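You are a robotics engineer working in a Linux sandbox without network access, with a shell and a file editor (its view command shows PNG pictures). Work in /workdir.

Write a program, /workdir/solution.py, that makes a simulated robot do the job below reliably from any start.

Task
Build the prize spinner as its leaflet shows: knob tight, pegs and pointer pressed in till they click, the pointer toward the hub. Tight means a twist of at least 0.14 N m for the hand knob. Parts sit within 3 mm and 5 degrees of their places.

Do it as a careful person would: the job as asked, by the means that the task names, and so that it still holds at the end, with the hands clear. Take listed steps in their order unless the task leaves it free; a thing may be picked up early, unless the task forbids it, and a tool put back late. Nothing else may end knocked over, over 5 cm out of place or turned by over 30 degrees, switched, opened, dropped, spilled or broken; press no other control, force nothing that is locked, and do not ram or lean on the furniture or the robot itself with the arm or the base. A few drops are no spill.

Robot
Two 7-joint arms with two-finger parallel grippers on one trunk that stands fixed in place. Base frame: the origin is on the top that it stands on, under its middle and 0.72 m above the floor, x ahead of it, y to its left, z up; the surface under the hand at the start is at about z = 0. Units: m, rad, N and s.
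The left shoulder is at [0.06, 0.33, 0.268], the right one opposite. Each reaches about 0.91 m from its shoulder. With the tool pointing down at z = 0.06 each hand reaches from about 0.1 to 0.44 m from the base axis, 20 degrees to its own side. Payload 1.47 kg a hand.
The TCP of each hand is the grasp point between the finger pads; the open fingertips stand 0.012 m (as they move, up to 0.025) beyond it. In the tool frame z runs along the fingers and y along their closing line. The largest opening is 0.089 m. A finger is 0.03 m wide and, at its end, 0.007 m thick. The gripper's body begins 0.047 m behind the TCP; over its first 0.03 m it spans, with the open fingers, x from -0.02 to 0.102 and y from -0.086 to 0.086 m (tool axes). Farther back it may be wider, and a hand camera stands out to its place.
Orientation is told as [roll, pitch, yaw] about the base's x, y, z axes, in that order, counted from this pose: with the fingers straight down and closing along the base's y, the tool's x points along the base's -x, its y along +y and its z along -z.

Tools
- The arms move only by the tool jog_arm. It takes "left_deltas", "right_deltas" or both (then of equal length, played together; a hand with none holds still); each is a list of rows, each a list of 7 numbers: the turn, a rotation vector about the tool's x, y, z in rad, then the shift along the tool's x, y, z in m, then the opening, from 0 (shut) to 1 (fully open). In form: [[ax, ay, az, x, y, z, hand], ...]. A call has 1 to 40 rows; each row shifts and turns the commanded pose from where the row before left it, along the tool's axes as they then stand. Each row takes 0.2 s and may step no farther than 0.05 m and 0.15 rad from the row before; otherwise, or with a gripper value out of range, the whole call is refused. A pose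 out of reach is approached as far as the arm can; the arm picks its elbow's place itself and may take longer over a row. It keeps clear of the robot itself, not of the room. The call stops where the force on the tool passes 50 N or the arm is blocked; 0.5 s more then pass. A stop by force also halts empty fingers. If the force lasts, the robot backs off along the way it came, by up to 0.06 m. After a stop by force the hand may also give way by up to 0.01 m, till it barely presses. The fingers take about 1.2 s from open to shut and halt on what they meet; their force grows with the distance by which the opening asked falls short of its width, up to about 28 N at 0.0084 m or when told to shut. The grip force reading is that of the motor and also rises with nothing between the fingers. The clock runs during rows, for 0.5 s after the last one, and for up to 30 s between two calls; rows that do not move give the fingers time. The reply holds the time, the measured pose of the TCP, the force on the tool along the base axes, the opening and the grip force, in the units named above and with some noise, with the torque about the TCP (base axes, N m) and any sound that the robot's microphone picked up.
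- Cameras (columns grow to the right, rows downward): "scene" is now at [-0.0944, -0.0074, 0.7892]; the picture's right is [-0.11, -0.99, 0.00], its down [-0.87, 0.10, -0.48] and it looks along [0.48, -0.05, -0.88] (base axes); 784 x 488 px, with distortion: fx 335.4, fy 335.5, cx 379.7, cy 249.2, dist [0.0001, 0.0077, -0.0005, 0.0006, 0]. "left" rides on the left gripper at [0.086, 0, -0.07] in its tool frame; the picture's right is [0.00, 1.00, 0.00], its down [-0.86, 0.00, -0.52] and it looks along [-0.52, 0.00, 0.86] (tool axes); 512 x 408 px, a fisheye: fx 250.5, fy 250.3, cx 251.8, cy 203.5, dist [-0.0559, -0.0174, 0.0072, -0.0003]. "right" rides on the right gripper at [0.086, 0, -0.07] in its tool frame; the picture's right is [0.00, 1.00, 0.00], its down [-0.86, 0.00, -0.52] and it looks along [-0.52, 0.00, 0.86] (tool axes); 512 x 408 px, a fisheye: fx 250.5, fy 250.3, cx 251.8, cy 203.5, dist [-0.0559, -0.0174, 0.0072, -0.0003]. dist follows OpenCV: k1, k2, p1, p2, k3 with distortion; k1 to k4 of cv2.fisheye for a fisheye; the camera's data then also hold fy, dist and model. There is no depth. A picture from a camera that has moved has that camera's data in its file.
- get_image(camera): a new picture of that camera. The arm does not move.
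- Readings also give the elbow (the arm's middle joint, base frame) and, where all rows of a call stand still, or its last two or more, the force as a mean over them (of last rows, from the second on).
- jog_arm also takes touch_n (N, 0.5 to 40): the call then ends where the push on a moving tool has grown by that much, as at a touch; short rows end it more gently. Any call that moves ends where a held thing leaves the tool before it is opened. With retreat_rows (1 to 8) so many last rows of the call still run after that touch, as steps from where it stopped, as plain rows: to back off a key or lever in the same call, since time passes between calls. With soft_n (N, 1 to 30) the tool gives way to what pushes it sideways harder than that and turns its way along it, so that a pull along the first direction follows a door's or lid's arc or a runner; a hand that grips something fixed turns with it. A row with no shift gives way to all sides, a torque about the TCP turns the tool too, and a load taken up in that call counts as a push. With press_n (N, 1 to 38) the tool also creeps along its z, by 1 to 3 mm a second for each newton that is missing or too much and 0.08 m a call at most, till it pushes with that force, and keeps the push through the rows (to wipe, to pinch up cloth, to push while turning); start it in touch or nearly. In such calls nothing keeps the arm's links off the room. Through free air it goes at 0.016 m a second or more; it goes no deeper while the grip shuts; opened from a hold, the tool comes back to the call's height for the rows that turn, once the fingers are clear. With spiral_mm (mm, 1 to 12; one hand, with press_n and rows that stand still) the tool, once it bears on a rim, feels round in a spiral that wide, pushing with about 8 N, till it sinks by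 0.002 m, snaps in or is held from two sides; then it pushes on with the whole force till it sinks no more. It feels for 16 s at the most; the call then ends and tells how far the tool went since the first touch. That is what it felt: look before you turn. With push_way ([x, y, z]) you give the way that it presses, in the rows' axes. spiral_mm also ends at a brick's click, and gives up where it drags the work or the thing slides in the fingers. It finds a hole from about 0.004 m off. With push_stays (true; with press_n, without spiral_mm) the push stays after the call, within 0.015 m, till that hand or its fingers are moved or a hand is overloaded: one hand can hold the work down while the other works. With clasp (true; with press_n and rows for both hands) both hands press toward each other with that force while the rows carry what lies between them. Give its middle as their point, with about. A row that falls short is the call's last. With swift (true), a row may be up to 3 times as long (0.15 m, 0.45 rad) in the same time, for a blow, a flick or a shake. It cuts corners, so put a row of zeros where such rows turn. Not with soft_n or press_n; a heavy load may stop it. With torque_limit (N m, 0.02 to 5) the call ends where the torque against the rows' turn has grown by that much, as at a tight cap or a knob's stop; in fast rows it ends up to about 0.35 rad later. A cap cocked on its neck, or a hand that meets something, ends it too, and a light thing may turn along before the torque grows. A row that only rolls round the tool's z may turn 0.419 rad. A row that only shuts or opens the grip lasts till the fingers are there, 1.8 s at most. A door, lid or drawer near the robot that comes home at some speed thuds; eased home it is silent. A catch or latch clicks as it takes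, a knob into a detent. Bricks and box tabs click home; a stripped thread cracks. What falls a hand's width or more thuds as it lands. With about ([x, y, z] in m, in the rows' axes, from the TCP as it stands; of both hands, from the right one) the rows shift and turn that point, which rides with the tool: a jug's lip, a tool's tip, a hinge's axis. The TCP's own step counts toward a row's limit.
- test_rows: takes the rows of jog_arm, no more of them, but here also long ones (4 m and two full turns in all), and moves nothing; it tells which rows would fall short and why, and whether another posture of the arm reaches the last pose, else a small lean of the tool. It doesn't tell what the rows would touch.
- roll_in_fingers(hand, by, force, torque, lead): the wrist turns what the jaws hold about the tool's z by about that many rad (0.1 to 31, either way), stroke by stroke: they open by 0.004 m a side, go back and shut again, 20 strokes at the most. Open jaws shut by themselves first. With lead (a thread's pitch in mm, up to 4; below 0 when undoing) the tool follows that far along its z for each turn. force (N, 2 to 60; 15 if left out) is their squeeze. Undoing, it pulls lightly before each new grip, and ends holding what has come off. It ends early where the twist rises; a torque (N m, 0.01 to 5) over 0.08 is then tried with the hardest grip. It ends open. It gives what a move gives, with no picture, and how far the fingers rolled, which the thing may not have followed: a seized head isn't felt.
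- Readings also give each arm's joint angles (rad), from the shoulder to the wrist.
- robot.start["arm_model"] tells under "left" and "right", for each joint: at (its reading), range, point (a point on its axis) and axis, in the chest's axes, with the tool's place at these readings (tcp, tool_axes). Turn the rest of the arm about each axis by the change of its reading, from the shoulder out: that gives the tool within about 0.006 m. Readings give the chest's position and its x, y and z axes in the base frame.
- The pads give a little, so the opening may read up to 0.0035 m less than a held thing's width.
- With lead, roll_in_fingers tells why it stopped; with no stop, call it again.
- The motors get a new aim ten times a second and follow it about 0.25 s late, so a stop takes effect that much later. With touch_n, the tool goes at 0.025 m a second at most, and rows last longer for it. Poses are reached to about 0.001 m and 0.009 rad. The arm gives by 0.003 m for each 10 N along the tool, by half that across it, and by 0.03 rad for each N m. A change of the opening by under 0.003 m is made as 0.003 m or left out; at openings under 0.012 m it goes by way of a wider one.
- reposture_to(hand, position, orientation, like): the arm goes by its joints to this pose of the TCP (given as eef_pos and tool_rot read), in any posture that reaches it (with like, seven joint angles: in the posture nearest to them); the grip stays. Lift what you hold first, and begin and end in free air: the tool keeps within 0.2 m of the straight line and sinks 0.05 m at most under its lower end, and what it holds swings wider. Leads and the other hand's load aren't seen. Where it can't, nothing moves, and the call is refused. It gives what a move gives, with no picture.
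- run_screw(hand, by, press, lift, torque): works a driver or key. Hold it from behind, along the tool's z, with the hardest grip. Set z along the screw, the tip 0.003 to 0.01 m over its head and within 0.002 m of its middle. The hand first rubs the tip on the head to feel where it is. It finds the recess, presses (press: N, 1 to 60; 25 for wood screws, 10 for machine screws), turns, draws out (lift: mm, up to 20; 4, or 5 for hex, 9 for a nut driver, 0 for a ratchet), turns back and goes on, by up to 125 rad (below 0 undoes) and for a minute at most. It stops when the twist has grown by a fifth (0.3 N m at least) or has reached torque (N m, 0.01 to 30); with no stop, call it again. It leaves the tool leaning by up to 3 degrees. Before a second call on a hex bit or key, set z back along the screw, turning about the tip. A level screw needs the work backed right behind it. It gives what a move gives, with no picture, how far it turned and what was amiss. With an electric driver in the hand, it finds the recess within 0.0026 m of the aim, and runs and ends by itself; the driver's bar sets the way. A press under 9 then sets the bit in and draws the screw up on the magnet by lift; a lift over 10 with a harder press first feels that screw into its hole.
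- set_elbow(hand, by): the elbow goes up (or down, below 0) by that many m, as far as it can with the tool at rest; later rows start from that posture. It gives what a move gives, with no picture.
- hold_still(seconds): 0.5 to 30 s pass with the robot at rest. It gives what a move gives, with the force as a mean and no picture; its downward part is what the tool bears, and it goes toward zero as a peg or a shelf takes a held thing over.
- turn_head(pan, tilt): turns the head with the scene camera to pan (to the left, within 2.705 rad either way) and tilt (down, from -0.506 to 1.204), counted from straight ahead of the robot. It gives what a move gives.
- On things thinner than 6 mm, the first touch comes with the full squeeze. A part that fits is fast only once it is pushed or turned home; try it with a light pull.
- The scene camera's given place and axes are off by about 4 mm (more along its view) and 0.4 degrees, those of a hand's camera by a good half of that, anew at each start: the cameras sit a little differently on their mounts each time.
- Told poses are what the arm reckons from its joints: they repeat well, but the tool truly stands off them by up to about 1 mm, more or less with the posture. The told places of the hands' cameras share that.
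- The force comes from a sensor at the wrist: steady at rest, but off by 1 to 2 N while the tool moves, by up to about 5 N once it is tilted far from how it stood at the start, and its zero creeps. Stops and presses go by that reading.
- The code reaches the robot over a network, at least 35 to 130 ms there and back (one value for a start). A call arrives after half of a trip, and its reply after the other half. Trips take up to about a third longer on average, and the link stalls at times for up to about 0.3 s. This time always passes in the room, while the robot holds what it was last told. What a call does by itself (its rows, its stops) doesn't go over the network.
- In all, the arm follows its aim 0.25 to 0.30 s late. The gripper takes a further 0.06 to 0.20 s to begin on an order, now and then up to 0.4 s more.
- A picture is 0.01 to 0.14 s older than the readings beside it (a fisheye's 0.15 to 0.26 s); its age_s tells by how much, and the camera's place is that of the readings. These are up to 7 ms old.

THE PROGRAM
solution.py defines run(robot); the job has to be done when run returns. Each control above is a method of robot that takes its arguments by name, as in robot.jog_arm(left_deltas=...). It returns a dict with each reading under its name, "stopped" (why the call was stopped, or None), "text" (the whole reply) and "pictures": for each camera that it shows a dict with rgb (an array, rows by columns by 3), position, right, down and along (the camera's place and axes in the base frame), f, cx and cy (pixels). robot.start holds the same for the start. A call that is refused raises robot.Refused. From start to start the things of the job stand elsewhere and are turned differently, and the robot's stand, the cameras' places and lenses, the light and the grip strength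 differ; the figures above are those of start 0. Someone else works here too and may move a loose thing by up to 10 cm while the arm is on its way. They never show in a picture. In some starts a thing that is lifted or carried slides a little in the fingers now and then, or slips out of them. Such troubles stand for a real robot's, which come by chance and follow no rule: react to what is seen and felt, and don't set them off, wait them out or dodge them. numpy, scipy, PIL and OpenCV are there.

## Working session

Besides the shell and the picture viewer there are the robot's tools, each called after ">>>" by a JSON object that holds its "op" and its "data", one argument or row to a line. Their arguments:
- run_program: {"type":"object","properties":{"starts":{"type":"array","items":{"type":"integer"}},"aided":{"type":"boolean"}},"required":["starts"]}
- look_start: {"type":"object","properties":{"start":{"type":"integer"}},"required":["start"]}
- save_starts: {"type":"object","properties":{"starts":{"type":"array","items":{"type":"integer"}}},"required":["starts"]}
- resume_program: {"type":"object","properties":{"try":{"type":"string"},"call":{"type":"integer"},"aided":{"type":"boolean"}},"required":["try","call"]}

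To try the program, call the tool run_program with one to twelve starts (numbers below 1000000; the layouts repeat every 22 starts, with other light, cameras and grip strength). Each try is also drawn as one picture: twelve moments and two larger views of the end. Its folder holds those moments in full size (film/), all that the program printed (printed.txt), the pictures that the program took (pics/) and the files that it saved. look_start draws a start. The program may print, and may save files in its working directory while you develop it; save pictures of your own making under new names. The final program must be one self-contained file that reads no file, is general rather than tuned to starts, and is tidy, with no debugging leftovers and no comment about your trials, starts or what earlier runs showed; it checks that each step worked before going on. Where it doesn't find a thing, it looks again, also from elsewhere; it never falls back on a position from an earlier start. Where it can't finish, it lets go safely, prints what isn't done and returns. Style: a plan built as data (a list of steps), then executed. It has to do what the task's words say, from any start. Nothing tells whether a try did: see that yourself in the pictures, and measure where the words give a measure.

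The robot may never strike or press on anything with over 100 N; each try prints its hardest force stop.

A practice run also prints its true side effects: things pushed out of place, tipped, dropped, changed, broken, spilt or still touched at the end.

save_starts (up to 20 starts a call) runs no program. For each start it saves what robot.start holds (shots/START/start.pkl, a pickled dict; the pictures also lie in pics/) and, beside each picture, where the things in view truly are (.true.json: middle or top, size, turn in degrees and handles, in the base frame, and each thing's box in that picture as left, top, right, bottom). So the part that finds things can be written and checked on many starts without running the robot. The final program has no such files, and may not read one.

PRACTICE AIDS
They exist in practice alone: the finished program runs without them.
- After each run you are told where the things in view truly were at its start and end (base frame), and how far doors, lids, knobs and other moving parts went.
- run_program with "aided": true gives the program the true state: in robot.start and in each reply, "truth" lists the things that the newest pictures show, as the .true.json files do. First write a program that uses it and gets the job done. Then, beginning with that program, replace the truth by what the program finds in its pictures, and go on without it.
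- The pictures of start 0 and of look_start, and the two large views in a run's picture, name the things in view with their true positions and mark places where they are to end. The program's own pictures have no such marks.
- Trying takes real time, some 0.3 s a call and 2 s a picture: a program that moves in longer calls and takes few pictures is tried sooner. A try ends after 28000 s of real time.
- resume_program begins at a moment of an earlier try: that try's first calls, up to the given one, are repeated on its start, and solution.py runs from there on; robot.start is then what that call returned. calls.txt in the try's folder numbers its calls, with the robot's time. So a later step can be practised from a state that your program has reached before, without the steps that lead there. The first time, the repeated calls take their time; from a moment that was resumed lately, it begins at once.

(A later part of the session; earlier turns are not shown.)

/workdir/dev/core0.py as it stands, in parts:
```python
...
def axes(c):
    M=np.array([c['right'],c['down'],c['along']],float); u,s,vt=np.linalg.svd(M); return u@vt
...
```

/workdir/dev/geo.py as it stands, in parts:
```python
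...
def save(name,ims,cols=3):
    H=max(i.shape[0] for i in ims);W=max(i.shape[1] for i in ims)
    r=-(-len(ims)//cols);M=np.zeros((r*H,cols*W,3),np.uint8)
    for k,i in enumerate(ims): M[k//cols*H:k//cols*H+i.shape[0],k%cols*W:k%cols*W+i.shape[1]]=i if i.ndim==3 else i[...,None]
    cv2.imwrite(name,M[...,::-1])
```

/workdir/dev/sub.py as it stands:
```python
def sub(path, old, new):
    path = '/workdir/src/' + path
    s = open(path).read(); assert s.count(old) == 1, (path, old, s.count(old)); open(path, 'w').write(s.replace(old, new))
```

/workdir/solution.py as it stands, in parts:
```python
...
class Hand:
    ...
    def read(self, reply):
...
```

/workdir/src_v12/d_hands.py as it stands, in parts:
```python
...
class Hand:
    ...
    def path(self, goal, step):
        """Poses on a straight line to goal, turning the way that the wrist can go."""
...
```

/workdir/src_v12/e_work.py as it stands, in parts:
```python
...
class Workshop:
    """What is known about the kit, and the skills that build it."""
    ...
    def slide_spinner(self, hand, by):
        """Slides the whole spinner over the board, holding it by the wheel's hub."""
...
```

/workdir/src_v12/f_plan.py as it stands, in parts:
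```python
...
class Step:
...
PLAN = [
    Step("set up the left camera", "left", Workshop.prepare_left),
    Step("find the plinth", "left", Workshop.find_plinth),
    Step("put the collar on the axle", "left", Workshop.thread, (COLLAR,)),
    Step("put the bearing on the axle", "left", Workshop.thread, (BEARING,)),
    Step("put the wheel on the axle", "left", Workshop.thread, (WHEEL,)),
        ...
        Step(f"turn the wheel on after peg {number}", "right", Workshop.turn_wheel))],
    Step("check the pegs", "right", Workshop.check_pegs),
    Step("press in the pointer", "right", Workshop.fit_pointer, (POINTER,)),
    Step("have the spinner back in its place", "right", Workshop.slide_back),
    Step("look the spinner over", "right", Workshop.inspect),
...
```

>>> {"op": "run_program", "data": {
  "starts": [1058,1059,1060,1061,1062,1063,1064,1065,1066,1067]
}}

```text
start 1058: the program ran to its end; ended at 1119 s after 724 calls; force stops 0; side effects: none; picture: runs/085_start1058/film.png
truly, at the start (base frame, m): spinner plinth middle [0.323, -0.092, 0.055], turned -90.0 degrees; axle collar middle [0.249, 0.313, 0.019], turned -90.0 degrees; thrust bearing middle [0.249, 0.238, 0.017], turned -90.0 degrees; thick washer middle [0.388, -0.41, 0.022], turned -90.0 degrees; painted wheel middle [0.422, 0.261, 0.026], turned -90.0 degrees; wheel peg middle [0.243, -0.237, 0.029], turned 0.0 degrees; wheel peg middle [0.243, -0.295, 0.029], turned 0.0 degrees; wheel peg middle [0.243, -0.353, 0.029], turned 0.0 degrees; wheel peg middle [0.243, -0.411, 0.029], turned 0.0 degrees; wheel peg middle [0.303, -0.237, 0.029], turned 0.0 degrees; wheel peg middle [0.303, -0.295, 0.029], turned 0.0 degrees; wheel peg middle [0.303, -0.353, 0.029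], turned 0.0 degrees; wheel peg middle [0.303, -0.411, 0.029], turned 0.0 degrees; hand knob middle [0.388, -0.332, 0.023], turned 0.0 degrees; wheel pointer middle [0.387, -0.252, 0.046], turned -90.0 degrees; spinner board middle [0.364, -0.042, 0.013], turned -90.0 degrees
truly, at the end (base frame, m): spinner plinth middle [0.323, -0.093, 0.055], turned -91.0 degrees; thick washer middle [0.298, -0.092, 0.088], turned -148.0 degrees; painted wheel middle [0.298, -0.092, 0.072], turned -91.0 degrees; wheel peg middle [0.373, -0.062, 0.076], turned 138.0 degrees; wheel peg middle [0.224, -0.122, 0.076], turned -23.0 degrees; wheel peg middle [0.328, -0.166, 0.076], turned 93.0 degrees; wheel peg middle [0.373, -0.124, 0.076], turned 145.0 degrees; wheel peg middle [0.33, -0.018, 0.076], turned -160.0 degrees; wheel peg middle [0.267, -0.166, 0.075], turned 24.0 degrees; wheel peg middle [0.225, -0.06, 0.075], turned -54.0 degrees; wheel peg middle [0.268, -0.017, 0.075], turned -83.0 degrees; hand knob middle [0.298, -0.092, 0.102], turned 74.0 degrees; wheel pointer middle [0.405, -0.095, 0.056], turned -91.0 degrees; spinner board middle [0.364, -0.042, 0.013], turned -90.0 degrees; leaflet middle [0.632, -0.27, 0.133], turned -90.0 degrees; leaflet middle [0.632, 0.17, 0.133], turned -90.0 degrees
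The spinner is built.

start 1059: the program ran to its end; ended at 1287 s after 795 calls; force stops 0; side effects: none; picture: runs/085_start1059/film.png
truly, at the start (base frame, m): spinner plinth middle [0.299, -0.072, 0.055], turned -91.0 degrees; axle collar middle [0.229, 0.334, 0.019], turned -91.0 degrees; thrust bearing middle [0.228, 0.259, 0.017], turned -91.0 degrees; thick washer middle [0.359, -0.391, 0.022], turned -91.0 degrees; painted wheel middle [0.402, 0.28, 0.026], turned -91.0 degrees; wheel peg middle [0.217, -0.216, 0.029], turned -1.0 degrees; wheel peg middle [0.216, -0.274, 0.029], turned -1.0 degrees; wheel peg middle [0.215, -0.332, 0.029], turned -1.0 degrees; wheel peg middle [0.214, -0.39, 0.029], turned -1.0 degrees; wheel peg middle [0.277, -0.217, 0.029], turned -1.0 degrees; wheel peg middle [0.276, -0.275, 0.029], turned -1.0 degrees; wheel peg middle [0.275, -0.333, 0.029], turned -1.0 degrees; wheel peg middle [0.274, -0.391, 0.029], turned -1.0 degrees; hand knob middle [0.36, -0.313, 0.023], turned -1.0 degrees; wheel pointer middle [0.36, -0.233, 0.046], turned -91.0 degrees; spinner board middle [0.339, -0.023, 0.013], turned -91.0 degrees
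truly, at the end (base frame, m): spinner plinth middle [0.298, -0.07, 0.055], turned -91.0 degrees; thick washer middle [0.273, -0.069, 0.088], turned -151.0 degrees; painted wheel middle [0.273, -0.07, 0.072], turned -103.0 degrees; wheel peg middle [0.207, -0.023, 0.075], turned -109.0 degrees; wheel peg middle [0.226, -0.135, 0.076], turned 5.0 degrees; wheel peg middle [0.193, -0.083, 0.076], turned -31.0 degrees; wheel peg middle [0.338, -0.116, 0.075], turned 101.0 degrees; wheel peg middle [0.352, -0.056, 0.075], turned 119.0 degrees; wheel peg middle [0.319, -0.004, 0.076], turned -171.0 degrees; wheel peg middle [0.286, -0.149, 0.076], turned 56.0 degrees; wheel peg middle [0.259, 0.01, 0.075], turned -96.0 degrees; hand knob middle [0.273, -0.069, 0.102], turned 95.0 degrees; wheel pointer middle [0.379, -0.072, 0.056], turned -90.0 degrees; spinner board middle [0.339, -0.023, 0.013], turned -91.0 degrees; leaflet middle [0.632, 0.22, 0.133], turned -90.0 degrees; leaflet middle [0.632, -0.22, 0.133], turned -90.0 degrees
press in peg 8: the peg slipped out of the fingers
The spinner is built.

start 1060: the program ran to its end; ended at 1064 s after 627 calls; force stops 0; side effects: none; picture: runs/085_start1060/film.png
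truly, at the start (base frame, m): spinner plinth middle [0.322, -0.085, 0.055], turned -90.0 degrees; axle collar middle [0.246, 0.32, 0.019], turned -90.0 degrees; thrust bearing middle [0.246, 0.245, 0.017], turned -90.0 degrees; thick washer middle [0.388, -0.403, 0.022], turned -90.0 degrees; painted wheel middle [0.419, 0.268, 0.026], turned -90.0 degrees; wheel peg middle [0.242, -0.23, 0.029], turned 0.0 degrees; wheel peg middle [0.243, -0.288, 0.029], turned 0.0 degrees; wheel peg middle [0.243, -0.346, 0.029], turned 0.0 degrees; wheel peg middle [0.243, -0.404, 0.029], turned 0.0 degrees; wheel peg middle [0.302, -0.23, 0.029], turned 0.0 degrees; wheel peg middle [0.303, -0.288, 0.029], turned 0.0 degrees; wheel peg middle [0.303, -0.346, 0.029], turned 0.0 degrees; wheel peg middle [0.303, -0.404, 0.029], turned 0.0 degrees; hand knob middle [0.388, -0.325, 0.023], turned 0.0 degrees; wheel pointer middle [0.386, -0.245, 0.046], turned -90.0 degrees; spinner board middle [0.362, -0.035, 0.013], turned -90.0 degrees
truly, at the end (base frame, m): spinner plinth middle [0.322, -0.085, 0.055], turned -90.0 degrees; thick washer middle [0.297, -0.085, 0.088], turned -150.0 degrees; painted wheel middle [0.297, -0.085, 0.072], turned -91.0 degrees; wheel peg middle [0.267, -0.01, 0.076], turned -139.0 degrees; wheel peg middle [0.266, -0.159, 0.075], turned 21.0 degrees; wheel peg middle [0.223, -0.053, 0.076], turned -44.0 degrees; wheel peg middle [0.371, -0.116, 0.076], turned 142.0 degrees; wheel peg middle [0.372, -0.055, 0.076], turned 154.0 degrees; wheel peg middle [0.327, -0.16, 0.075], turned 67.0 degrees; wheel peg middle [0.222, -0.115, 0.076], turned -9.0 degrees; wheel peg middle [0.329, -0.011, 0.075], turned -130.0 degrees; hand knob middle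 [0.297, -0.085, 0.102], turned 81.0 degrees; wheel pointer middle [0.403, -0.085, 0.056], turned -89.0 degrees; spinner board middle [0.362, -0.035, 0.013], turned -90.0 degrees; leaflet middle [0.632, -0.27, 0.133], turned -90.0 degrees; leaflet middle [0.632, 0.17, 0.133], turned -90.0 degrees
The spinner is built.

start 1061: the program ran to its end; ended at 1116 s after 667 calls; force stops 0; side effects: none; picture: runs/085_start1061/film.png
truly, at the start (base frame, m): spinner plinth middle [0.302, -0.073, 0.055], turned -88.0 degrees; axle collar middle [0.21, 0.328, 0.019], turned -88.0 degrees; thrust bearing middle [0.213, 0.253, 0.017], turned -88.0 degrees; thick washer middle [0.38, -0.388, 0.022], turned -88.0 degrees; painted wheel middle [0.385, 0.283, 0.026], turned -88.0 degrees; wheel peg middle [0.228, -0.222, 0.029], turned 2.0 degrees; wheel peg middle [0.231, -0.28, 0.029], turned 2.0 degrees; wheel peg middle [0.233, -0.338, 0.029], turned 2.0 degrees; wheel peg middle [0.236, -0.396, 0.029], turned 2.0 degrees; wheel peg middle [0.288, -0.219, 0.029], turned 2.0 degrees; wheel peg middle [0.291, -0.277, 0.029], turned 2.0 degrees; wheel peg middle [0.293, -0.335, 0.029], turned 2.0 degrees; wheel peg middle [0.296, -0.393, 0.029], turned 2.0 degrees; hand knob middle [0.377, -0.31, 0.023], turned 2.0 degrees; wheel pointer middle [0.372, -0.231, 0.046], turned -88.0 degrees; spinner board middle [0.34, -0.022, 0.013], turned -88.0 degrees
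truly, at the end (base frame, m): spinner plinth middle [0.299, -0.074, 0.055], turned -88.0 degrees; thick washer middle [0.274, -0.074, 0.088], turned -138.0 degrees; painted wheel middle [0.274, -0.074, 0.072], turned -88.0 degrees; wheel peg middle [0.241, -0.001, 0.076], turned -136.0 degrees; wheel peg middle [0.201, -0.108, 0.076], turned -21.0 degrees; wheel peg middle [0.246, -0.15, 0.076], turned 41.0 degrees; wheel peg middle [0.349, -0.102, 0.076], turned 147.0 degrees; wheel peg middle [0.302, 0.001, 0.076], turned -166.0 degrees; wheel peg middle [0.199, -0.046, 0.076], turned -65.0 degrees; wheel peg middle [0.308, -0.147, 0.076], turned 78.0 degrees; wheel peg middle [0.347, -0.04, 0.075], turned -171.0 degrees; hand knob middle [0.274, -0.075, 0.102], turned 97.0 degrees; wheel pointer middle [0.381, -0.071, 0.056], turned -88.0 degrees; spinner board middle [0.34, -0.022, 0.013], turned -88.0 degrees; leaflet middle [0.632, 0.22, 0.133], turned -90.0 degrees; leaflet middle [0.632, -0.22, 0.133], turned -90.0 degrees
put the bearing on the axle: the bearing did not slide onto the axle
The spinner is built.

start 1062: the program ran to its end; ended at 1122 s after 657 calls; force stops 0; side effects: none; picture: runs/085_start1062/film.png
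truly, at the start (base frame, m): spinner plinth middle [0.318, -0.094, 0.055], turned -90.0 degrees; axle collar middle [0.24, 0.31, 0.019], turned -90.0 degrees; thrust bearing middle [0.241, 0.235, 0.017], turned -90.0 degrees; thick washer middle [0.384, -0.412, 0.022], turned -90.0 degrees; painted wheel middle [0.414, 0.259, 0.026], turned -90.0 degrees; wheel peg middle [0.238, -0.24, 0.029], turned 0.0 degrees; wheel peg middle [0.239, -0.298, 0.029], turned 0.0 degrees; wheel peg middle [0.239, -0.356, 0.029], turned 0.0 degrees; wheel peg middle [0.239, -0.414, 0.029], turned 0.0 degrees; wheel peg middle [0.298, -0.24, 0.029], turned 0.0 degrees; wheel peg middle [0.299, -0.298, 0.029], turned 0.0 degrees; wheel peg middle [0.299, -0.356, 0.029], turned 0.0 degrees; wheel peg middle [0.299, -0.414, 0.029], turned 0.0 degrees; hand knob middle [0.384, -0.334, 0.023], turned 0.0 degrees; wheel pointer middle [0.382, -0.254, 0.046], turned -90.0 degrees; spinner board middle [0.357, -0.044, 0.013], turned -90.0 degrees
truly, at the end (base frame, m): spinner plinth middle [0.318, -0.095, 0.055], turned -89.0 degrees; thick washer middle [0.293, -0.095, 0.088], turned -149.0 degrees; painted wheel middle [0.293, -0.095, 0.072], turned -90.0 degrees; wheel peg middle [0.219, -0.064, 0.076], turned -86.0 degrees; wheel peg middle [0.263, -0.169, 0.075], turned 25.0 degrees; wheel peg middle [0.368, -0.064, 0.076], turned -174.0 degrees; wheel peg middle [0.367, -0.125, 0.075], turned 144.0 degrees; wheel peg middle [0.262, -0.021, 0.076], turned -90.0 degrees; wheel peg middle [0.324, -0.169, 0.075], turned 69.0 degrees; wheel peg middle [0.219, -0.126, 0.075], turned 3.0 degrees; wheel peg middle [0.323, -0.021, 0.075], turned -125.0 degrees; hand knob middle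 [0.293, -0.095, 0.102], turned 97.0 degrees; wheel pointer middle [0.399, -0.094, 0.056], turned -91.0 degrees; spinner board middle [0.357, -0.044, 0.013], turned -90.0 degrees; leaflet middle [0.632, -0.27, 0.133], turned -90.0 degrees; leaflet middle [0.632, 0.17, 0.133], turned -90.0 degrees
press in peg 6: the peg slipped out of the fingers
The spinner is built.

start 1063: the program ran to its end; ended at 1013 s after 611 calls; force stops 0; side effects: none; picture: runs/085_start1063/film.png
truly, at the start (base frame, m): spinner plinth middle [0.305, -0.073, 0.055], turned -92.0 degrees; axle collar middle [0.241, 0.334, 0.019], turned -92.0 degrees; thrust bearing middle [0.239, 0.259, 0.017], turned -92.0 degrees; thick washer middle [0.361, -0.392, 0.022], turned -92.0 degrees; painted wheel middle [0.412, 0.277, 0.026], turned -92.0 degrees; wheel peg middle [0.221, -0.216, 0.029], turned -2.0 degrees; wheel peg middle [0.22, -0.274, 0.029], turned -2.0 degrees; wheel peg middle [0.218, -0.332, 0.029], turned -2.0 degrees; wheel peg middle [0.216, -0.39, 0.029], turned -2.0 degrees; wheel peg middle [0.281, -0.217, 0.029], turned -2.0 degrees; wheel peg middle [0.28, -0.275, 0.029], turned -2.0 degrees; wheel peg middle [0.278, -0.333, 0.029], turned -2.0 degrees; wheel peg middle [0.276, -0.391, 0.029], turned -2.0 degrees; hand knob middle [0.363, -0.314, 0.023], turned -2.0 degrees; wheel pointer middle [0.364, -0.234, 0.046], turned -92.0 degrees; spinner board middle [0.346, -0.024, 0.013], turned -92.0 degrees
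truly, at the end (base frame, m): spinner plinth middle [0.305, -0.073, 0.055], turned -92.0 degrees; thick washer middle [0.28, -0.072, 0.088], turned -148.0 degrees; painted wheel middle [0.28, -0.072, 0.072], turned -92.0 degrees; wheel peg middle [0.356, -0.043, 0.076], turned 128.0 degrees; wheel peg middle [0.205, -0.1, 0.075], turned -28.0 degrees; wheel peg middle [0.207, -0.039, 0.076], turned -65.0 degrees; wheel peg middle [0.354, -0.105, 0.076], turned 142.0 degrees; wheel peg middle [0.313, 0.002, 0.075], turned 167.0 degrees; wheel peg middle [0.247, -0.145, 0.076], turned 21.0 degrees; wheel peg middle [0.309, -0.147, 0.075], turned 69.0 degrees; wheel peg middle [0.252, 0.003, 0.075], turned -84.0 degrees; hand knob middle [0.28, -0.072, 0.102], turned 92.0 degrees; wheel pointer middle [0.386, -0.075, 0.056], turned -92.0 degrees; spinner board middle [0.346, -0.024, 0.013], turned -92.0 degrees; leaflet middle [0.632, 0.22, 0.133], turned -90.0 degrees; leaflet middle [0.632, -0.22, 0.133], turned -90.0 degrees
The spinner is built.

start 1064: the program ran to its end; ended at 1066 s after 636 calls; force stops 0; side effects: none; picture: runs/085_start1064/film.png
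truly, at the start (base frame, m): spinner plinth middle [0.31, -0.084, 0.055], turned -90.0 degrees; axle collar middle [0.233, 0.32, 0.019], turned -90.0 degrees; thrust bearing middle [0.233, 0.245, 0.017], turned -90.0 degrees; thick washer middle [0.376, -0.402, 0.022], turned -90.0 degrees; painted wheel middle [0.406, 0.269, 0.026], turned -90.0 degrees; wheel peg middle [0.23, -0.23, 0.029], turned 0.0 degrees; wheel peg middle [0.231, -0.288, 0.029], turned 0.0 degrees; wheel peg middle [0.231, -0.346, 0.029], turned 0.0 degrees; wheel peg middle [0.231, -0.404, 0.029], turned 0.0 degrees; wheel peg middle [0.29, -0.23, 0.029], turned 0.0 degrees; wheel peg middle [0.291, -0.288, 0.029], turned 0.0 degrees; wheel peg middle [0.291, -0.346, 0.029], turned 0.0 degrees; wheel peg middle [0.291, -0.404, 0.029], turned 0.0 degrees; hand knob middle [0.376, -0.324, 0.023], turned 0.0 degrees; wheel pointer middle [0.374, -0.244, 0.046], turned -90.0 degrees; spinner board middle [0.35, -0.034, 0.013], turned -90.0 degrees
truly, at the end (base frame, m): spinner plinth middle [0.309, -0.085, 0.055], turned -90.0 degrees; thick washer middle [0.285, -0.085, 0.088], turned -147.0 degrees; painted wheel middle [0.285, -0.085, 0.072], turned -91.0 degrees; wheel peg middle [0.255, -0.01, 0.075], turned -141.0 degrees; wheel peg middle [0.21, -0.114, 0.075], turned -23.0 degrees; wheel peg middle [0.211, -0.053, 0.076], turned -52.0 degrees; wheel peg middle [0.359, -0.117, 0.076], turned 144.0 degrees; wheel peg middle [0.359, -0.055, 0.076], turned 148.0 degrees; wheel peg middle [0.253, -0.159, 0.076], turned 22.0 degrees; wheel peg middle [0.314, -0.159, 0.075], turned 79.0 degrees; wheel peg middle [0.316, -0.011, 0.076], turned -128.0 degrees; hand knob middle [0.284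, -0.085, 0.102], turned 97.0 degrees; wheel pointer middle [0.391, -0.085, 0.056], turned -89.0 degrees; spinner board middle [0.35, -0.035, 0.013], turned -90.0 degrees; leaflet middle [0.63, -0.285, 0.133], turned -90.0 degrees; leaflet middle [0.632, 0.17, 0.133], turned -90.0 degrees
put the wheel on the axle: the left arm was stopped: stopped in row 5 (left hand): the held thing left the tool; the commanded pose is now the measured one
look again: the wheel slipped out of the fingers
The spinner is built.

start 1065: the program ran to its end; ended at 993 s after 618 calls; force stops 0; side effects: none; picture: runs/085_start1065/film.png
truly, at the start (base frame, m): spinner plinth middle [0.314, -0.082, 0.055], turned -90.0 degrees; axle collar middle [0.237, 0.323, 0.019], turned -90.0 degrees; thrust bearing middle [0.237, 0.248, 0.017], turned -90.0 degrees; thick washer middle [0.381, -0.4, 0.022], turned -90.0 degrees; painted wheel middle [0.41, 0.272, 0.026], turned -90.0 degrees; wheel peg middle [0.235, -0.227, 0.029], turned 0.0 degrees; wheel peg middle [0.236, -0.285, 0.029], turned 0.0 degrees; wheel peg middle [0.236, -0.343, 0.029], turned 0.0 degrees; wheel peg middle [0.236, -0.401, 0.029], turned 0.0 degrees; wheel peg middle [0.295, -0.227, 0.029], turned 0.0 degrees; wheel peg middle [0.296, -0.285, 0.029], turned 0.0 degrees; wheel peg middle [0.296, -0.343, 0.029], turned 0.0 degrees; wheel peg middle [0.296, -0.401, 0.029], turned 0.0 degrees; hand knob middle [0.381, -0.322, 0.023], turned 0.0 degrees; wheel pointer middle [0.379, -0.242, 0.046], turned -90.0 degrees; spinner board middle [0.354, -0.032, 0.013], turned -90.0 degrees
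truly, at the end (base frame, m): spinner plinth middle [0.314, -0.082, 0.055], turned -90.0 degrees; thick washer middle [0.289, -0.082, 0.088], turned -146.0 degrees; painted wheel middle [0.289, -0.082, 0.072], turned -91.0 degrees; wheel peg middle [0.259, -0.007, 0.076], turned -137.0 degrees; wheel peg middle [0.215, -0.111, 0.075], turned -25.0 degrees; wheel peg middle [0.215, -0.05, 0.075], turned -55.0 degrees; wheel peg middle [0.364, -0.113, 0.075], turned 144.0 degrees; wheel peg middle [0.364, -0.052, 0.076], turned 153.0 degrees; wheel peg middle [0.258, -0.155, 0.075], turned 22.0 degrees; wheel peg middle [0.319, -0.156, 0.075], turned 81.0 degrees; wheel peg middle [0.321, -0.008, 0.075], turned -127.0 degrees; hand knob middle [0.289, -0.082, 0.102], turned 95.0 degrees; wheel pointer middle [0.396, -0.081, 0.056], turned -89.0 degrees; spinner board middle [0.354, -0.032, 0.013], turned -90.0 degrees; leaflet middle [0.632, -0.27, 0.133], turned -90.0 degrees; leaflet middle [0.632, 0.17, 0.133], turned -90.0 degrees
The spinner is built.

start 1066: the program ran to its end; ended at 1106 s after 655 calls; force stops 0; side effects: none; picture: runs/085_start1066/film.png
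truly, at the start (base frame, m): spinner plinth middle [0.317, -0.091, 0.055], turned -91.0 degrees; axle collar middle [0.25, 0.315, 0.019], turned -91.0 degrees; thrust bearing middle [0.248, 0.24, 0.017], turned -91.0 degrees; thick washer middle [0.375, -0.41, 0.022], turned -91.0 degrees; painted wheel middle [0.421, 0.26, 0.026], turned -91.0 degrees; wheel peg middle [0.234, -0.235, 0.029], turned -1.0 degrees; wheel peg middle [0.233, -0.293, 0.029], turned -1.0 degrees; wheel peg middle [0.231, -0.351, 0.029], turned -1.0 degrees; wheel peg middle [0.23, -0.409, 0.029], turned -1.0 degrees; wheel peg middle [0.294, -0.236, 0.029], turned -1.0 degrees; wheel peg middle [0.293, -0.294, 0.029], turned -1.0 degrees; wheel peg middle [0.291, -0.352, 0.029], turned -1.0 degrees; wheel peg middle [0.29, -0.41, 0.029], turned -1.0 degrees; hand knob middle [0.377, -0.332, 0.023], turned -1.0 degrees; wheel pointer middle [0.377, -0.252, 0.046], turned -91.0 degrees; spinner board middle [0.358, -0.042, 0.013], turned -91.0 degrees
truly, at the end (base frame, m): spinner plinth middle [0.316, -0.092, 0.055], turned -92.0 degrees; thick washer middle [0.291, -0.091, 0.088], turned -148.0 degrees; painted wheel middle [0.292, -0.091, 0.072], turned -91.0 degrees; wheel peg middle [0.367, -0.061, 0.075], turned 128.0 degrees; wheel peg middle [0.217, -0.12, 0.076], turned -24.0 degrees; wheel peg middle [0.218, -0.058, 0.075], turned -42.0 degrees; wheel peg middle [0.365, -0.123, 0.075], turned 143.0 degrees; wheel peg middle [0.324, -0.017, 0.076], turned -161.0 degrees; wheel peg middle [0.321, -0.166, 0.075], turned 67.0 degrees; wheel peg middle [0.259, -0.164, 0.075], turned 37.0 degrees; wheel peg middle [0.262, -0.016, 0.076], turned -84.0 degrees; hand knob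 middle [0.291, -0.091, 0.102], turned 95.0 degrees; wheel pointer middle [0.398, -0.094, 0.056], turned -91.0 degrees; spinner board middle [0.358, -0.042, 0.013], turned -91.0 degrees; leaflet middle [0.632, -0.27, 0.133], turned -90.0 degrees; leaflet middle [0.632, 0.17, 0.133], turned -90.0 degrees
The spinner is built.

start 1067: the program ran to its end; ended at 1026 s after 633 calls; force stops 0; side effects: none; picture: runs/085_start1067/film.png
truly, at the start (base frame, m): spinner plinth middle [0.309, -0.078, 0.055], turned -87.0 degrees; axle collar middle [0.213, 0.323, 0.019], turned -87.0 degrees; thrust bearing middle [0.216, 0.248, 0.017], turned -87.0 degrees; thick washer middle [0.39, -0.392, 0.022], turned -87.0 degrees; painted wheel middle [0.388, 0.28, 0.026], turned -87.0 degrees; wheel peg middle [0.236, -0.227, 0.029], turned 3.0 degrees; wheel peg middle [0.239, -0.285, 0.029], turned 3.0 degrees; wheel peg middle [0.242, -0.343, 0.029], turned 3.0 degrees; wheel peg middle [0.245, -0.4, 0.029], turned 3.0 degrees; wheel peg middle [0.296, -0.224, 0.029], turned 3.0 degrees; wheel peg middle [0.299, -0.282, 0.029], turned 3.0 degrees; wheel peg middle [0.302, -0.339, 0.029], turned 3.0 degrees; wheel peg middle [0.305, -0.397, 0.029], turned 3.0 degrees; hand knob middle [0.386, -0.314, 0.023], turned 3.0 degrees; wheel pointer middle [0.38, -0.234, 0.046], turned -87.0 degrees; spinner board middle [0.346, -0.026, 0.013], turned -87.0 degrees
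truly, at the end (base frame, m): spinner plinth middle [0.309, -0.078, 0.055], turned -87.0 degrees; thick washer middle [0.284, -0.079, 0.088], turned -147.0 degrees; painted wheel middle [0.284, -0.079, 0.072], turned -87.0 degrees; wheel peg middle [0.249, -0.007, 0.075], turned -134.0 degrees; wheel peg middle [0.208, -0.053, 0.075], turned -64.0 degrees; wheel peg middle [0.212, -0.114, 0.076], turned 1.0 degrees; wheel peg middle [0.36, -0.105, 0.076], turned 148.0 degrees; wheel peg middle [0.31, -0.003, 0.075], turned -156.0 degrees; wheel peg middle [0.258, -0.155, 0.075], turned 28.0 degrees; wheel peg middle [0.319, -0.151, 0.075], turned 88.0 degrees; wheel peg middle [0.357, -0.044, 0.076], turned -169.0 degrees; hand knob middle [0.284, -0.079, 0.102], turned 98.0 degrees; wheel pointer middle [0.39, -0.074, 0.056], turned -85.0 degrees; spinner board middle [0.346, -0.026, 0.013], turned -87.0 degrees; leaflet middle [0.632, 0.22, 0.133], turned -90.0 degrees; leaflet middle [0.632, -0.22, 0.133], turned -90.0 degrees
The spinner is built.
```

```bash
cd /workdir && ls runs/085_start1059/pics/*.png | tail -22 | xargs -n1 basename | tr '\n' ' '; python3 - <<'E'
from PIL import Image, ImageDraw
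import glob,os
f=sorted(glob.glob('runs/085_start1059/pics/*_right.png'))[-16:]
out=Image.new('RGB',(4*384,4*306))
for i,p in enumerate(f):
    im=Image.open(p).convert('RGB').resize((384,306)); ImageDraw.Draw(im).text((4,4),os.path.basename(p),fill=(255,255,0))
    out.paste(im,((i%4)*384,(i//4)*306))
out.save('dev/v1059.png')
E
tail -90 runs/085_start1059/calls.txt | awk '{printf "%s:%s:%s ", $1,$2,substr($4,1,3)}'
```

```text
695_right.png 708_right.png 713_right.png 719_right.png 726_right.png 739_right.png 744_right.png 749_right.png 753_right.png 761_right.png 778_right.png 780_right.png 782_right.png 784_right.png 789_right.png 794_right.png 798_right.png 803_right.png 805_right.png 838_right.png 848_right.png 850_right.png 706:1172.8:jog 707:1173.3:get 708:1174.6:jog 709:1175.8:jog 710:1178.6:jog 711:1179.4:jog 712:1180.3:jog 713:1181.1:jog 714:1181.9:jog 715:1182.7:jog 716:1183.5:jog 717:1185.5:jog 718:1186.7:jog 719:1188.1:jog 720:1190.7:jog 721:1191.7:jog 722:1193.2:jog 723:1193.7:get 724:1195.7:jog 725:1196.2:get 726:1199.4:jog 727:1199.9:get 728:1205.7:jog 729:1206.2:get 730:1212.4:jog 731:1213.5:jog 732:1214.3:jog 733:1215.1:jog 734:1215.6:get 735:1216.9:jog 736:1217.7:jog 737:1220.3:jog 738:1221.7:jog 739:1222.2:get 740:1223.9:jog 741:1225.3:jog 742:1226.1:jog 743:1226.6:get 744:1227.5:jog 745:1228.7:jog 746:1231.0:jog 747:1232.2:jog 748:1232.7:get 749:1234.4:jog 750:1234.9:get 751:1236.7:jog 752:1237.9:jog 753:1238.7:jog 754:1239.5:jog 755:1240.3:jog 756:1241.1:jog 757:1241.9:jog 758:1242.7:jog 759:1243.6:jog 760:1244.4:jog 761:1245.2:jog 762:1246.0:jog 763:1246.8:jog 764:1247.6:jog 765:1249.0:jog 766:1250.2:jog 767:1251.6:jog 768:1252.5:jog 769:1253.3:jog 770:1254.1:jog 771:1254.9:jog 772:1255.7:jog 773:1256.5:jog 774:1257.3:jog 775:1258.1:jog 776:1259.0:jog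 777:1259.8:jog 778:1260.6:jog 779:1261.8:jog 780:1262.8:jog 781:1265.6:jog 782:1266.1:get 783:1268.2:jog 784:1269.0:jog 785:1271.8:jog 786:1273.2:jog 787:1276.8:jog 788:1277.6:jog 789:1278.9:jog 790:1280.1:jog 791:1281.7:jog 792:1282.2:get 793:1283.6:jog 794:1284.1:get 795:1286.9:jog 
```

View /workdir/dev/v1059.png

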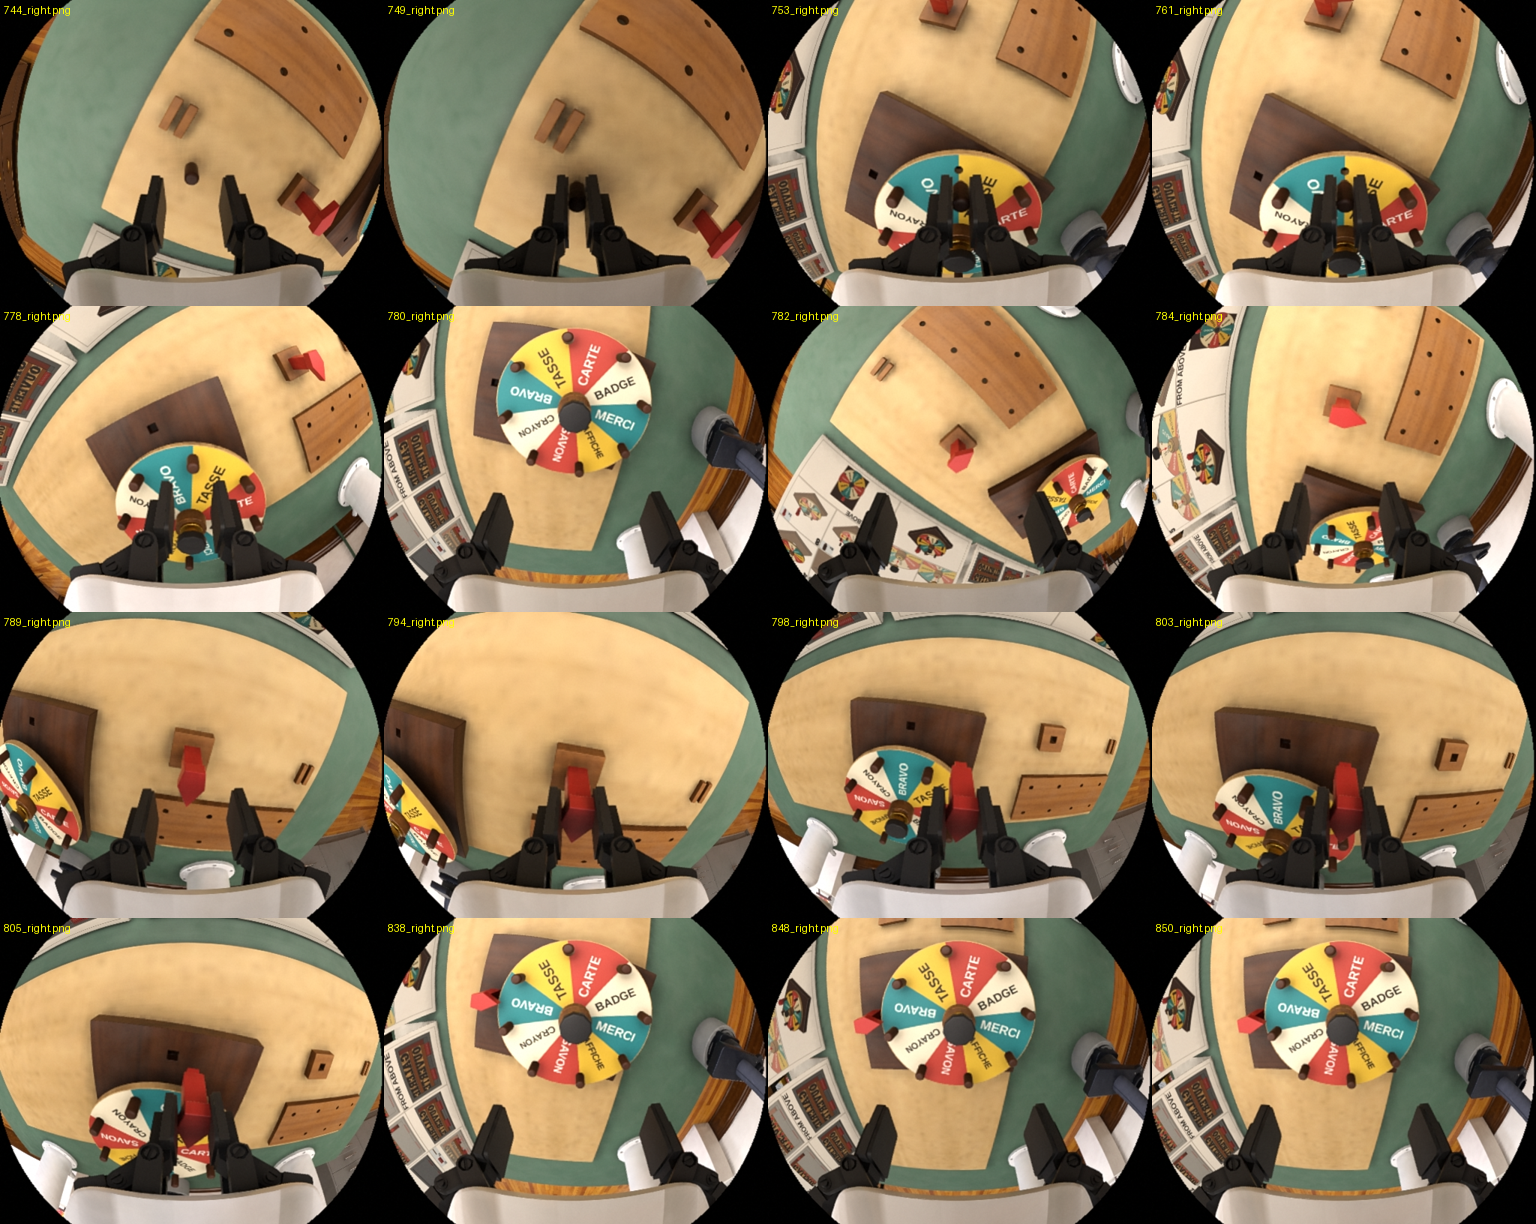

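```bash
cd /workdir && grep -n 'slide_spinner\|self.slid\b' src/*.py; grep -n 'def slide_spinner' -A42 src/e_work.py; grep -n 'def make_room' -A25 src/e_work.py
```

```text
src/e_work.py:54:        self.slid = np.zeros(3)     # how far the spinner has been slid out of the way
src/e_work.py:326:        if beside and not self.slid.any() and self.choose_grasp(hand, part, pose, neighbours):
src/e_work.py:327:            self.slide_spinner(hand, 0.06 * self.plinth.axes[:, 1])
src/e_work.py:449:    def slide_spinner(self, hand, by):
src/e_work.py:462:        self.wheel, self.plinth, self.slid = self.wheel.shifted(moved), self.plinth.shifted(moved), self.slid + moved
src/e_work.py:884:        if np.linalg.norm(self.slid) > 0.01:
src/e_work.py:885:            self.slide_spinner(hand, -self.slid)
449:    def slide_spinner(self, hand, by):
450-        """Slides the whole spinner over the board, holding it by the wheel's hub."""
451-        self.survey(hand)
452-        hub = Pose(self.wheel.at + UP * (WHEEL.grip_height + 2 * MM + FINGERTIP), downward(self.plinth.yaw + 2.4))
453-        hand.travel(hub.shifted(UP * 0.04), WHEEL.width + 0.02)
454-        if not hand.feel_to(hub, 5):
455-            raise Trouble("the fingers met the knob")
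456-        hand.grip(0.0)
457-        hand.feel_to(hub.shifted(by), 25)
458-        print("  slide", hand.stopped, (hand.tool.at - hub.at) / MM, hand.force, hand.width)  #dbg
459-        hand.ease()
460-        hand.grip(WHEEL.width + 0.02)
461-        moved = level(hand.tool.at - hub.at)
462-        self.wheel, self.plinth, self.slid = self.wheel.shifted(moved), self.plinth.shifted(moved), self.slid + moved
463-        self.survey(hand)
464-
465-    def park(self, hand):
466-        hand.travel(self.lookout(hand, np.array([0.3, 0.28 * hand.sign, 0.0]), 0.7, 0.22))
467-
468-    def withdraw(self, hand):
469-        """Lowers what the hand still holds onto whatever is below it, lets go and clears the hand away."""
470-        if hand.load:
471-            hand.feel_to(hand.aim.shifted(UP * -hand.carried.at[2]), 2.5)
472-            hand.release(0.006)
473-        self.park(hand)
474-
475-    # ---- the steps
476-
477-    def prepare_left(self, hand):
478-        self.loose_wheel = self.calibrate(hand, self.locate(hand, WHEEL, np.array([0.35, 0.25, 0.0])))
479-        self.sighted[WHEEL] = [self.loose_wheel.at]
480-
481-    def find_plinth(self, hand):
482-        self.plinth = self.locate(hand, PLINTH, np.array([0.31, -0.04, 0.0]))
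483-        self.board = Pose(level(self.plinth.place(BOARD_MIDDLE)) + UP * BOARD).spun(self.plinth.yaw)
484-
485-    def prepare_right(self, hand):
486-        self.park(self.hands["left"])
487-        wheel = self.calibrate(hand, self.wheel)
488-        self.wheel = Pose(wheel.at).spun(wheel.yaw)
489-        self.plinth = Pose(wheel.at - UP * SEATS["wheel"], self.plinth.axes)
490-        self.height_error = self.plinth.at[2] - DECK
491-
```

```bash
cd /workdir && python3 - <<'E'
exec(open('/workdir/dev/sub.py').read())
sub('e_work.py', "if beside and not self.slid.any() and self.choose_grasp", "if beside and not self.stands_aside() and self.choose_grasp")
sub('e_work.py', "        if np.linalg.norm(self.slid) > 0.01:\n", "        if self.stands_aside():\n")
sub('e_work.py', "    def slide_spinner(self, hand, by):\n", "    def stands_aside(self):\n        return np.linalg.norm(self.slid) > 0.01\n\n    def slide_spinner(self, hand, by):\n")
sub('f_plan.py', '''    Step("check the pegs", "right", Workshop.check_pegs),
''', '''    Step("have the spinner in its place", "right", Workshop.slide_back),
    Step("check the pegs", "right", Workshop.check_pegs),
''')
sub('f_plan.py', '"have the spinner back in its place"', '"leave the spinner in its place"')
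E
sh dev/build.sh final && python3 dev/lint.py; diff final_v12.py solution.py; sed -n 312,335p src/e_work.py
```

```text
1952 solution.py
once: ['run', '__matmul__']
undefined set()
['print(f"{name}: {trouble}")', 'print("Not done: " + "; ".join(left.name for left in PLAN[number:]))', 'print("The spinner is built.")']
1332c1332
<         if beside and not self.slid.any() and self.choose_grasp(hand, part, pose, neighbours):
---
>         if beside and not self.stands_aside() and self.choose_grasp(hand, part, pose, neighbours):
1448a1449,1451
>     def stands_aside(self):
>         return np.linalg.norm(self.slid) > 0.01
> 
1869c1872
<         if np.linalg.norm(self.slid) > 0.01:
---
>         if self.stands_aside():
1910a1914
>     Step("have the spinner in its place", "right", Workshop.slide_back),
1913c1917
<     Step("have the spinner back in its place", "right", Workshop.slide_back),
---
>     Step("leave the spinner in its place", "right", Workshop.slide_back),
        """
        middle, own = pose.place(part.middle), 0.01 + part.fallen * part.height / 3
        return [(other.shape, there) for other in (PEG, POINTER, KNOB, COLLAR, BEARING)
                for there in self.loose(view, other, middle, 0.07)
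                if np.linalg.norm(level(there.at - middle)) > own or other.height > part.height + 0.03]

    def hover(self, hand, part, pose, neighbours):
        """Goes over the part with a grasp that is free, and gives that; else it tries to make room."""
        choice = self.choose_grasp(hand, part, pose, [(PLINTH.shape, self.plinth), *self.built(), *neighbours])
        if choice:
            grasp, opening = choice
            jut = pose.place(part.shape.rims)[:, 2].max() - pose.place(UP * part.grip_height)[2]
            return grasp if hand.alight(grasp.shifted(UP * (jut + 0.02)), opening) else None
        beside = self.wheel and self.plinth.inverse().place(pose.at)[1] < -0.09
        if beside and not self.stands_aside() and self.choose_grasp(hand, part, pose, neighbours):
            self.slide_spinner(hand, 0.06 * self.plinth.axes[:, 1])
        return None

    def measure(self, far, near, part, pose):
        """The pose of a part as two views show it, given its pose in the far one; None if they disagree."""
        if part is WHEEL:
            sighting = fit([far, near], part.shape, pose, FREE if pose.tilt > 0.03 else ON_BOARD, 5)
            print("   wheel", sighting.pose.at / MM, np.degrees(sighting.pose.tilt), sighting.support)  #dbg
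            return sighting.pose if sighting.support > 0.75 else None
```

>>> {"op": "run_program", "data": {
  "starts": [1059,1068]
}}

```text
start 1059: the program ran to its end; ended at 949 s after 562 calls; force stops 0; side effects: none; picture: runs/086_start1059/film.png
truly, at the start (base frame, m): spinner plinth middle [0.299, -0.072, 0.055], turned -91.0 degrees; axle collar middle [0.229, 0.334, 0.019], turned -91.0 degrees; thrust bearing middle [0.228, 0.259, 0.017], turned -91.0 degrees; thick washer middle [0.359, -0.391, 0.022], turned -91.0 degrees; painted wheel middle [0.402, 0.28, 0.026], turned -91.0 degrees; wheel peg middle [0.217, -0.216, 0.029], turned -1.0 degrees; wheel peg middle [0.216, -0.274, 0.029], turned -1.0 degrees; wheel peg middle [0.215, -0.332, 0.029], turned -1.0 degrees; wheel peg middle [0.214, -0.39, 0.029], turned -1.0 degrees; wheel peg middle [0.277, -0.217, 0.029], turned -1.0 degrees; wheel peg middle [0.276, -0.275, 0.029], turned -1.0 degrees; wheel peg middle [0.275, -0.333, 0.029], turned -1.0 degrees; wheel peg middle [0.274, -0.391, 0.029], turned -1.0 degrees; hand knob middle [0.36, -0.313, 0.023], turned -1.0 degrees; wheel pointer middle [0.36, -0.233, 0.046], turned -91.0 degrees; spinner board middle [0.339, -0.023, 0.013], turned -91.0 degrees
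truly, at the end (base frame, m): spinner plinth middle [0.297, -0.075, 0.055], turned -92.0 degrees; thick washer middle [0.273, -0.074, 0.088], turned -144.0 degrees; painted wheel middle [0.273, -0.073, 0.072], turned -91.0 degrees; wheel peg middle [0.305, 0.0, 0.075], turned 174.0 degrees; wheel peg middle [0.241, -0.147, 0.075], turned 18.0 degrees; wheel peg middle [0.198, -0.103, 0.076], turned -21.0 degrees; wheel peg middle [0.347, -0.106, 0.076], turned 142.0 degrees; wheel peg middle [0.348, -0.044, 0.075], turned 135.0 degrees; wheel peg middle [0.243, 0.001, 0.075], turned -116.0 degrees; wheel peg middle [0.302, -0.148, 0.075], turned 70.0 degrees; wheel peg middle [0.199, -0.041, 0.075], turned -40.0 degrees; hand knob middle [0.272, -0.074, 0.102], turned 96.0 degrees; wheel pointer middle [0.379, -0.077, 0.056], turned -91.0 degrees; spinner board middle [0.339, -0.023, 0.013], turned -91.0 degrees; leaflet middle [0.632, 0.22, 0.133], turned -90.0 degrees; leaflet middle [0.632, -0.22, 0.133], turned -90.0 degrees
The spinner is built.

start 1068: the program ran to its end; ended at 1070 s after 648 calls; force stops 0; side effects: none; picture: runs/086_start1068/film.png
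truly, at the start (base frame, m): spinner plinth middle [0.297, -0.074, 0.055], turned -89.0 degrees; axle collar middle [0.215, 0.33, 0.019], turned -89.0 degrees; thrust bearing middle [0.216, 0.255, 0.017], turned -89.0 degrees; thick washer middle [0.368, -0.391, 0.022], turned -89.0 degrees; painted wheel middle [0.389, 0.281, 0.026], turned -89.0 degrees; wheel peg middle [0.22, -0.22, 0.029], turned 1.0 degrees; wheel peg middle [0.221, -0.278, 0.029], turned 1.0 degrees; wheel peg middle [0.222, -0.336, 0.029], turned 1.0 degrees; wheel peg middle [0.223, -0.394, 0.029], turned 1.0 degrees; wheel peg middle [0.28, -0.219, 0.029], turned 1.0 degrees; wheel peg middle [0.281, -0.277, 0.029], turned 1.0 degrees; wheel peg middle [0.282, -0.335, 0.029], turned 1.0 degrees; wheel peg middle [0.283, -0.393, 0.029], turned 1.0 degrees; hand knob middle [0.366, -0.313, 0.023], turned 1.0 degrees; wheel pointer middle [0.363, -0.233, 0.046], turned -89.0 degrees; spinner board middle [0.336, -0.023, 0.013], turned -89.0 degrees
truly, at the end (base frame, m): spinner plinth middle [0.297, -0.074, 0.055], turned -90.0 degrees; thick washer middle [0.272, -0.074, 0.088], turned -140.0 degrees; painted wheel middle [0.272, -0.074, 0.072], turned -89.0 degrees; wheel peg middle [0.197, -0.045, 0.076], turned -94.0 degrees; wheel peg middle [0.243, -0.149, 0.076], turned 22.0 degrees; wheel peg middle [0.24, 0.0, 0.076], turned -100.0 degrees; wheel peg middle [0.347, -0.103, 0.076], turned 146.0 degrees; wheel peg middle [0.346, -0.041, 0.076], turned 142.0 degrees; wheel peg middle [0.199, -0.106, 0.076], turned -23.0 degrees; wheel peg middle [0.304, -0.147, 0.075], turned 77.0 degrees; wheel peg middle [0.301, 0.002, 0.075], turned -126.0 degrees; hand knob middle [0.272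, -0.074, 0.102], turned 98.0 degrees; wheel pointer middle [0.378, -0.073, 0.056], turned -90.0 degrees; spinner board middle [0.336, -0.024, 0.013], turned -89.0 degrees; leaflet middle [0.625, -0.342, 0.133], turned -90.0 degrees; leaflet middle [0.632, 0.17, 0.133], turned -90.0 degrees
The spinner is built.
```

```bash
cd /workdir && cp solution.py final_v13.py && rm -rf src_v13 && cp -r src src_v13; cat dev/dbg.py; ls runs/083_start1037/state2*
```

```text
# ---- development only
import pickle
np.set_printoptions(precision=4, suppress=True, linewidth=200)
class Spy:
    def __init__(s, robot):
        s.r = robot; s.start = robot.start; s.Refused = robot.Refused; s.last = robot.start; s.n = 0; s.calls = 0; s.truth = robot.start.get('truth', [])
    def __getattr__(s, name):
        def call(**kw):
            rep = getattr(s.r, name)(**kw); s.calls += 1
            if 'truth' in rep: s.truth = rep['truth']
            if name == 'get_image':
                cam = kw['camera']; p = rep['pictures'][cam]
                pickle.dump((p, {k: v for k, v in s.last.items() if k not in ('pictures', 'truth', 'arm_model')}, rep.get('truth')), open(f'look{s.n:03d}_{cam}.pkl', 'wb'))
                s.n += 1
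                if 'truth' in rep:
                    tcp = np.array(s.last[cam + '_eef_pos'])
                    print('   T look', s.n - 1, np.round(tcp * 1000).tolist(), [(t['name'].split()[-1], *np.round(np.array(t['centre']) * 1000).astype(int).tolist(), t['tilt']) for t in rep['truth'] if np.linalg.norm(np.array(t['centre']) - tcp + [0, 0, .025]) < .04])
                hs = [l for l in rep['text'].split('\n') if l.startswith('heard')]
                if hs: print('   ~ (image)', hs)
            elif name != 'test_rows':
                s.last = rep
                ex = [l for l in rep['text'].split('\n') if not l.startswith(('t:', 'left_', 'right_', 'chest', 'head pan', 'left joints', 'right joints'))]
                ex = [l for l in ex if 'changed by as much as was asked' not in l]
                if ex: print('   ~', s.calls, name, [e[:260] for e in ex])
            return rep
        return call
def dump_state(shop, number, robot):
    P = lambda p: None if p is None else (p.at.tolist(), p.axes.tolist())
    st = dict(number=number, call=robot.calls + BASE_CALL, board=P(shop.board), loose_wheel=P(shop.loose_wheel), plinth=P(shop.plinth), wheel=P(shop.wheel), stack=[p.name for p in shop.stack], pegged=[int(h) for h in shop.pegged], offsets=[float(a) for a in shop.peg_offsets],
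              sighted={k.name: [p.tolist() for p in v] for k, v in shop.sighted.items()},
              other={k: (v.tolist() if isinstance(v, np.ndarray) else v) for k, v in shop.__dict__.items() if isinstance(v, (float, int, np.ndarray))},
              hands={s: dict(mount=P(h.mount) if isinstance(h.mount, Pose) else h.mount.tolist(), aim=P(h.aim), opening=float(h.opening), places=[P(q) for q in h.camera_places], middles=[float(m) for m in h.middles]) for s, h in shop.hands.items()})
    st['other'] = {k: float(v) if isinstance(v, np.floating) else v for k, v in st['other'].items()}
    open(f'state{number:02d}.txt', 'w').write(repr(st))
def load_state(shop):
    global BASE_CALL
    st = RESUME
    if not st: return 0
    BASE_CALL = st['call']
    P = lambda p: None if p is None else Pose(np.array(p[0]), np.array(p[1]))
    parts = {p.name: p for p in (COLLAR, BEARING, WHEEL, WASHER, KNOB)}
    shop.plinth, shop.wheel, shop.stack, shop.pegged = P(st['plinth']), P(st['wheel']), [parts[n] for n in st['stack']], set(st['pegged'])
    shop.board = P(st['board']) if 'board' in st else shop.plinth and Pose(level(shop.plinth.place(BOARD_MIDDLE)) + UP * BOARD).spun(shop.plinth.yaw)
    shop.loose_wheel = P(st['loose_wheel']) if 'loose_wheel' in st else Pose(np.array(st['sighted']['wheel'][0] if st['sighted'].get('wheel') else [0, 0, -1.]))
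    shop.peg_offsets = st.get('offsets', [])
    shop.sighted = {q: [np.array(p if len(p) == 3 else p[0]) for p in st['sighted'].get(q.name, [])] for q in (WHEEL, PEG)}
    for k, v in st['other'].items(): setattr(shop, k, np.array(v) if isinstance(v, list) else v)
    for s, h in st['hands'].items():
        hand = shop.hands[s]; hand.mount = P(h['mount']) if len(h['mount']) == 2 else np.array(h['mount']); hand.opening = h['opening']
        hand.camera_places = [P(q) for q in h.get('places', [])]
        hand.middles = h.get('middles', [])
        if h['aim']: hand.aim = P(h['aim'])
    return st['number']
BASE_CALL = 0
RESUME = None
STOP = 99
_run = run
def run(robot):
    try: _run(robot)
    except Exception:
        import traceback; print(traceback.format_exc())
    print("\n" * 3000)
runs/083_start1037/state20.txt
runs/083_start1037/state21.txt
runs/083_start1037/state22.txt
runs/083_start1037/state23.txt
runs/083_start1037/state24.txt
runs/083_start1037/state25.txt
runs/083_start1037/state26.txt
runs/083_start1037/state27.txt
runs/083_start1037/state28.txt
```

```bash
cd /workdir && grep -n 'dbg' src/f_plan.py; cat > dev/e_aside.py <<'E'

_fit = Workshop.fit_peg
def _fit_aside(self, hand, part, number):
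    if number == 8 and not self.stands_aside():
        self.slide_spinner(hand, 0.06 * self.plinth.axes[:, 1])
    _fit(self, hand, part, number)
for _s in PLAN:
    if _s.skill is _fit: _s.skill = _fit_aside
E
sh dev/build.sh runs/083_start1037/state22.txt 99 dev/e_aside.py
```

```text
59:    robot = Spy(robot)  #dbg
61:    first = load_state(shop)  #dbg
63:        if number < first: continue  #dbg
64:        dump_state(shop, number, robot)  #dbg
65:        if number >= STOP: return  #dbg
66:        print("== %s (call %d, look %d, t %.0f)" % (step.name, robot.calls, robot.n, robot.last["t"]))  #dbg
call 568
2068 solution.py
```

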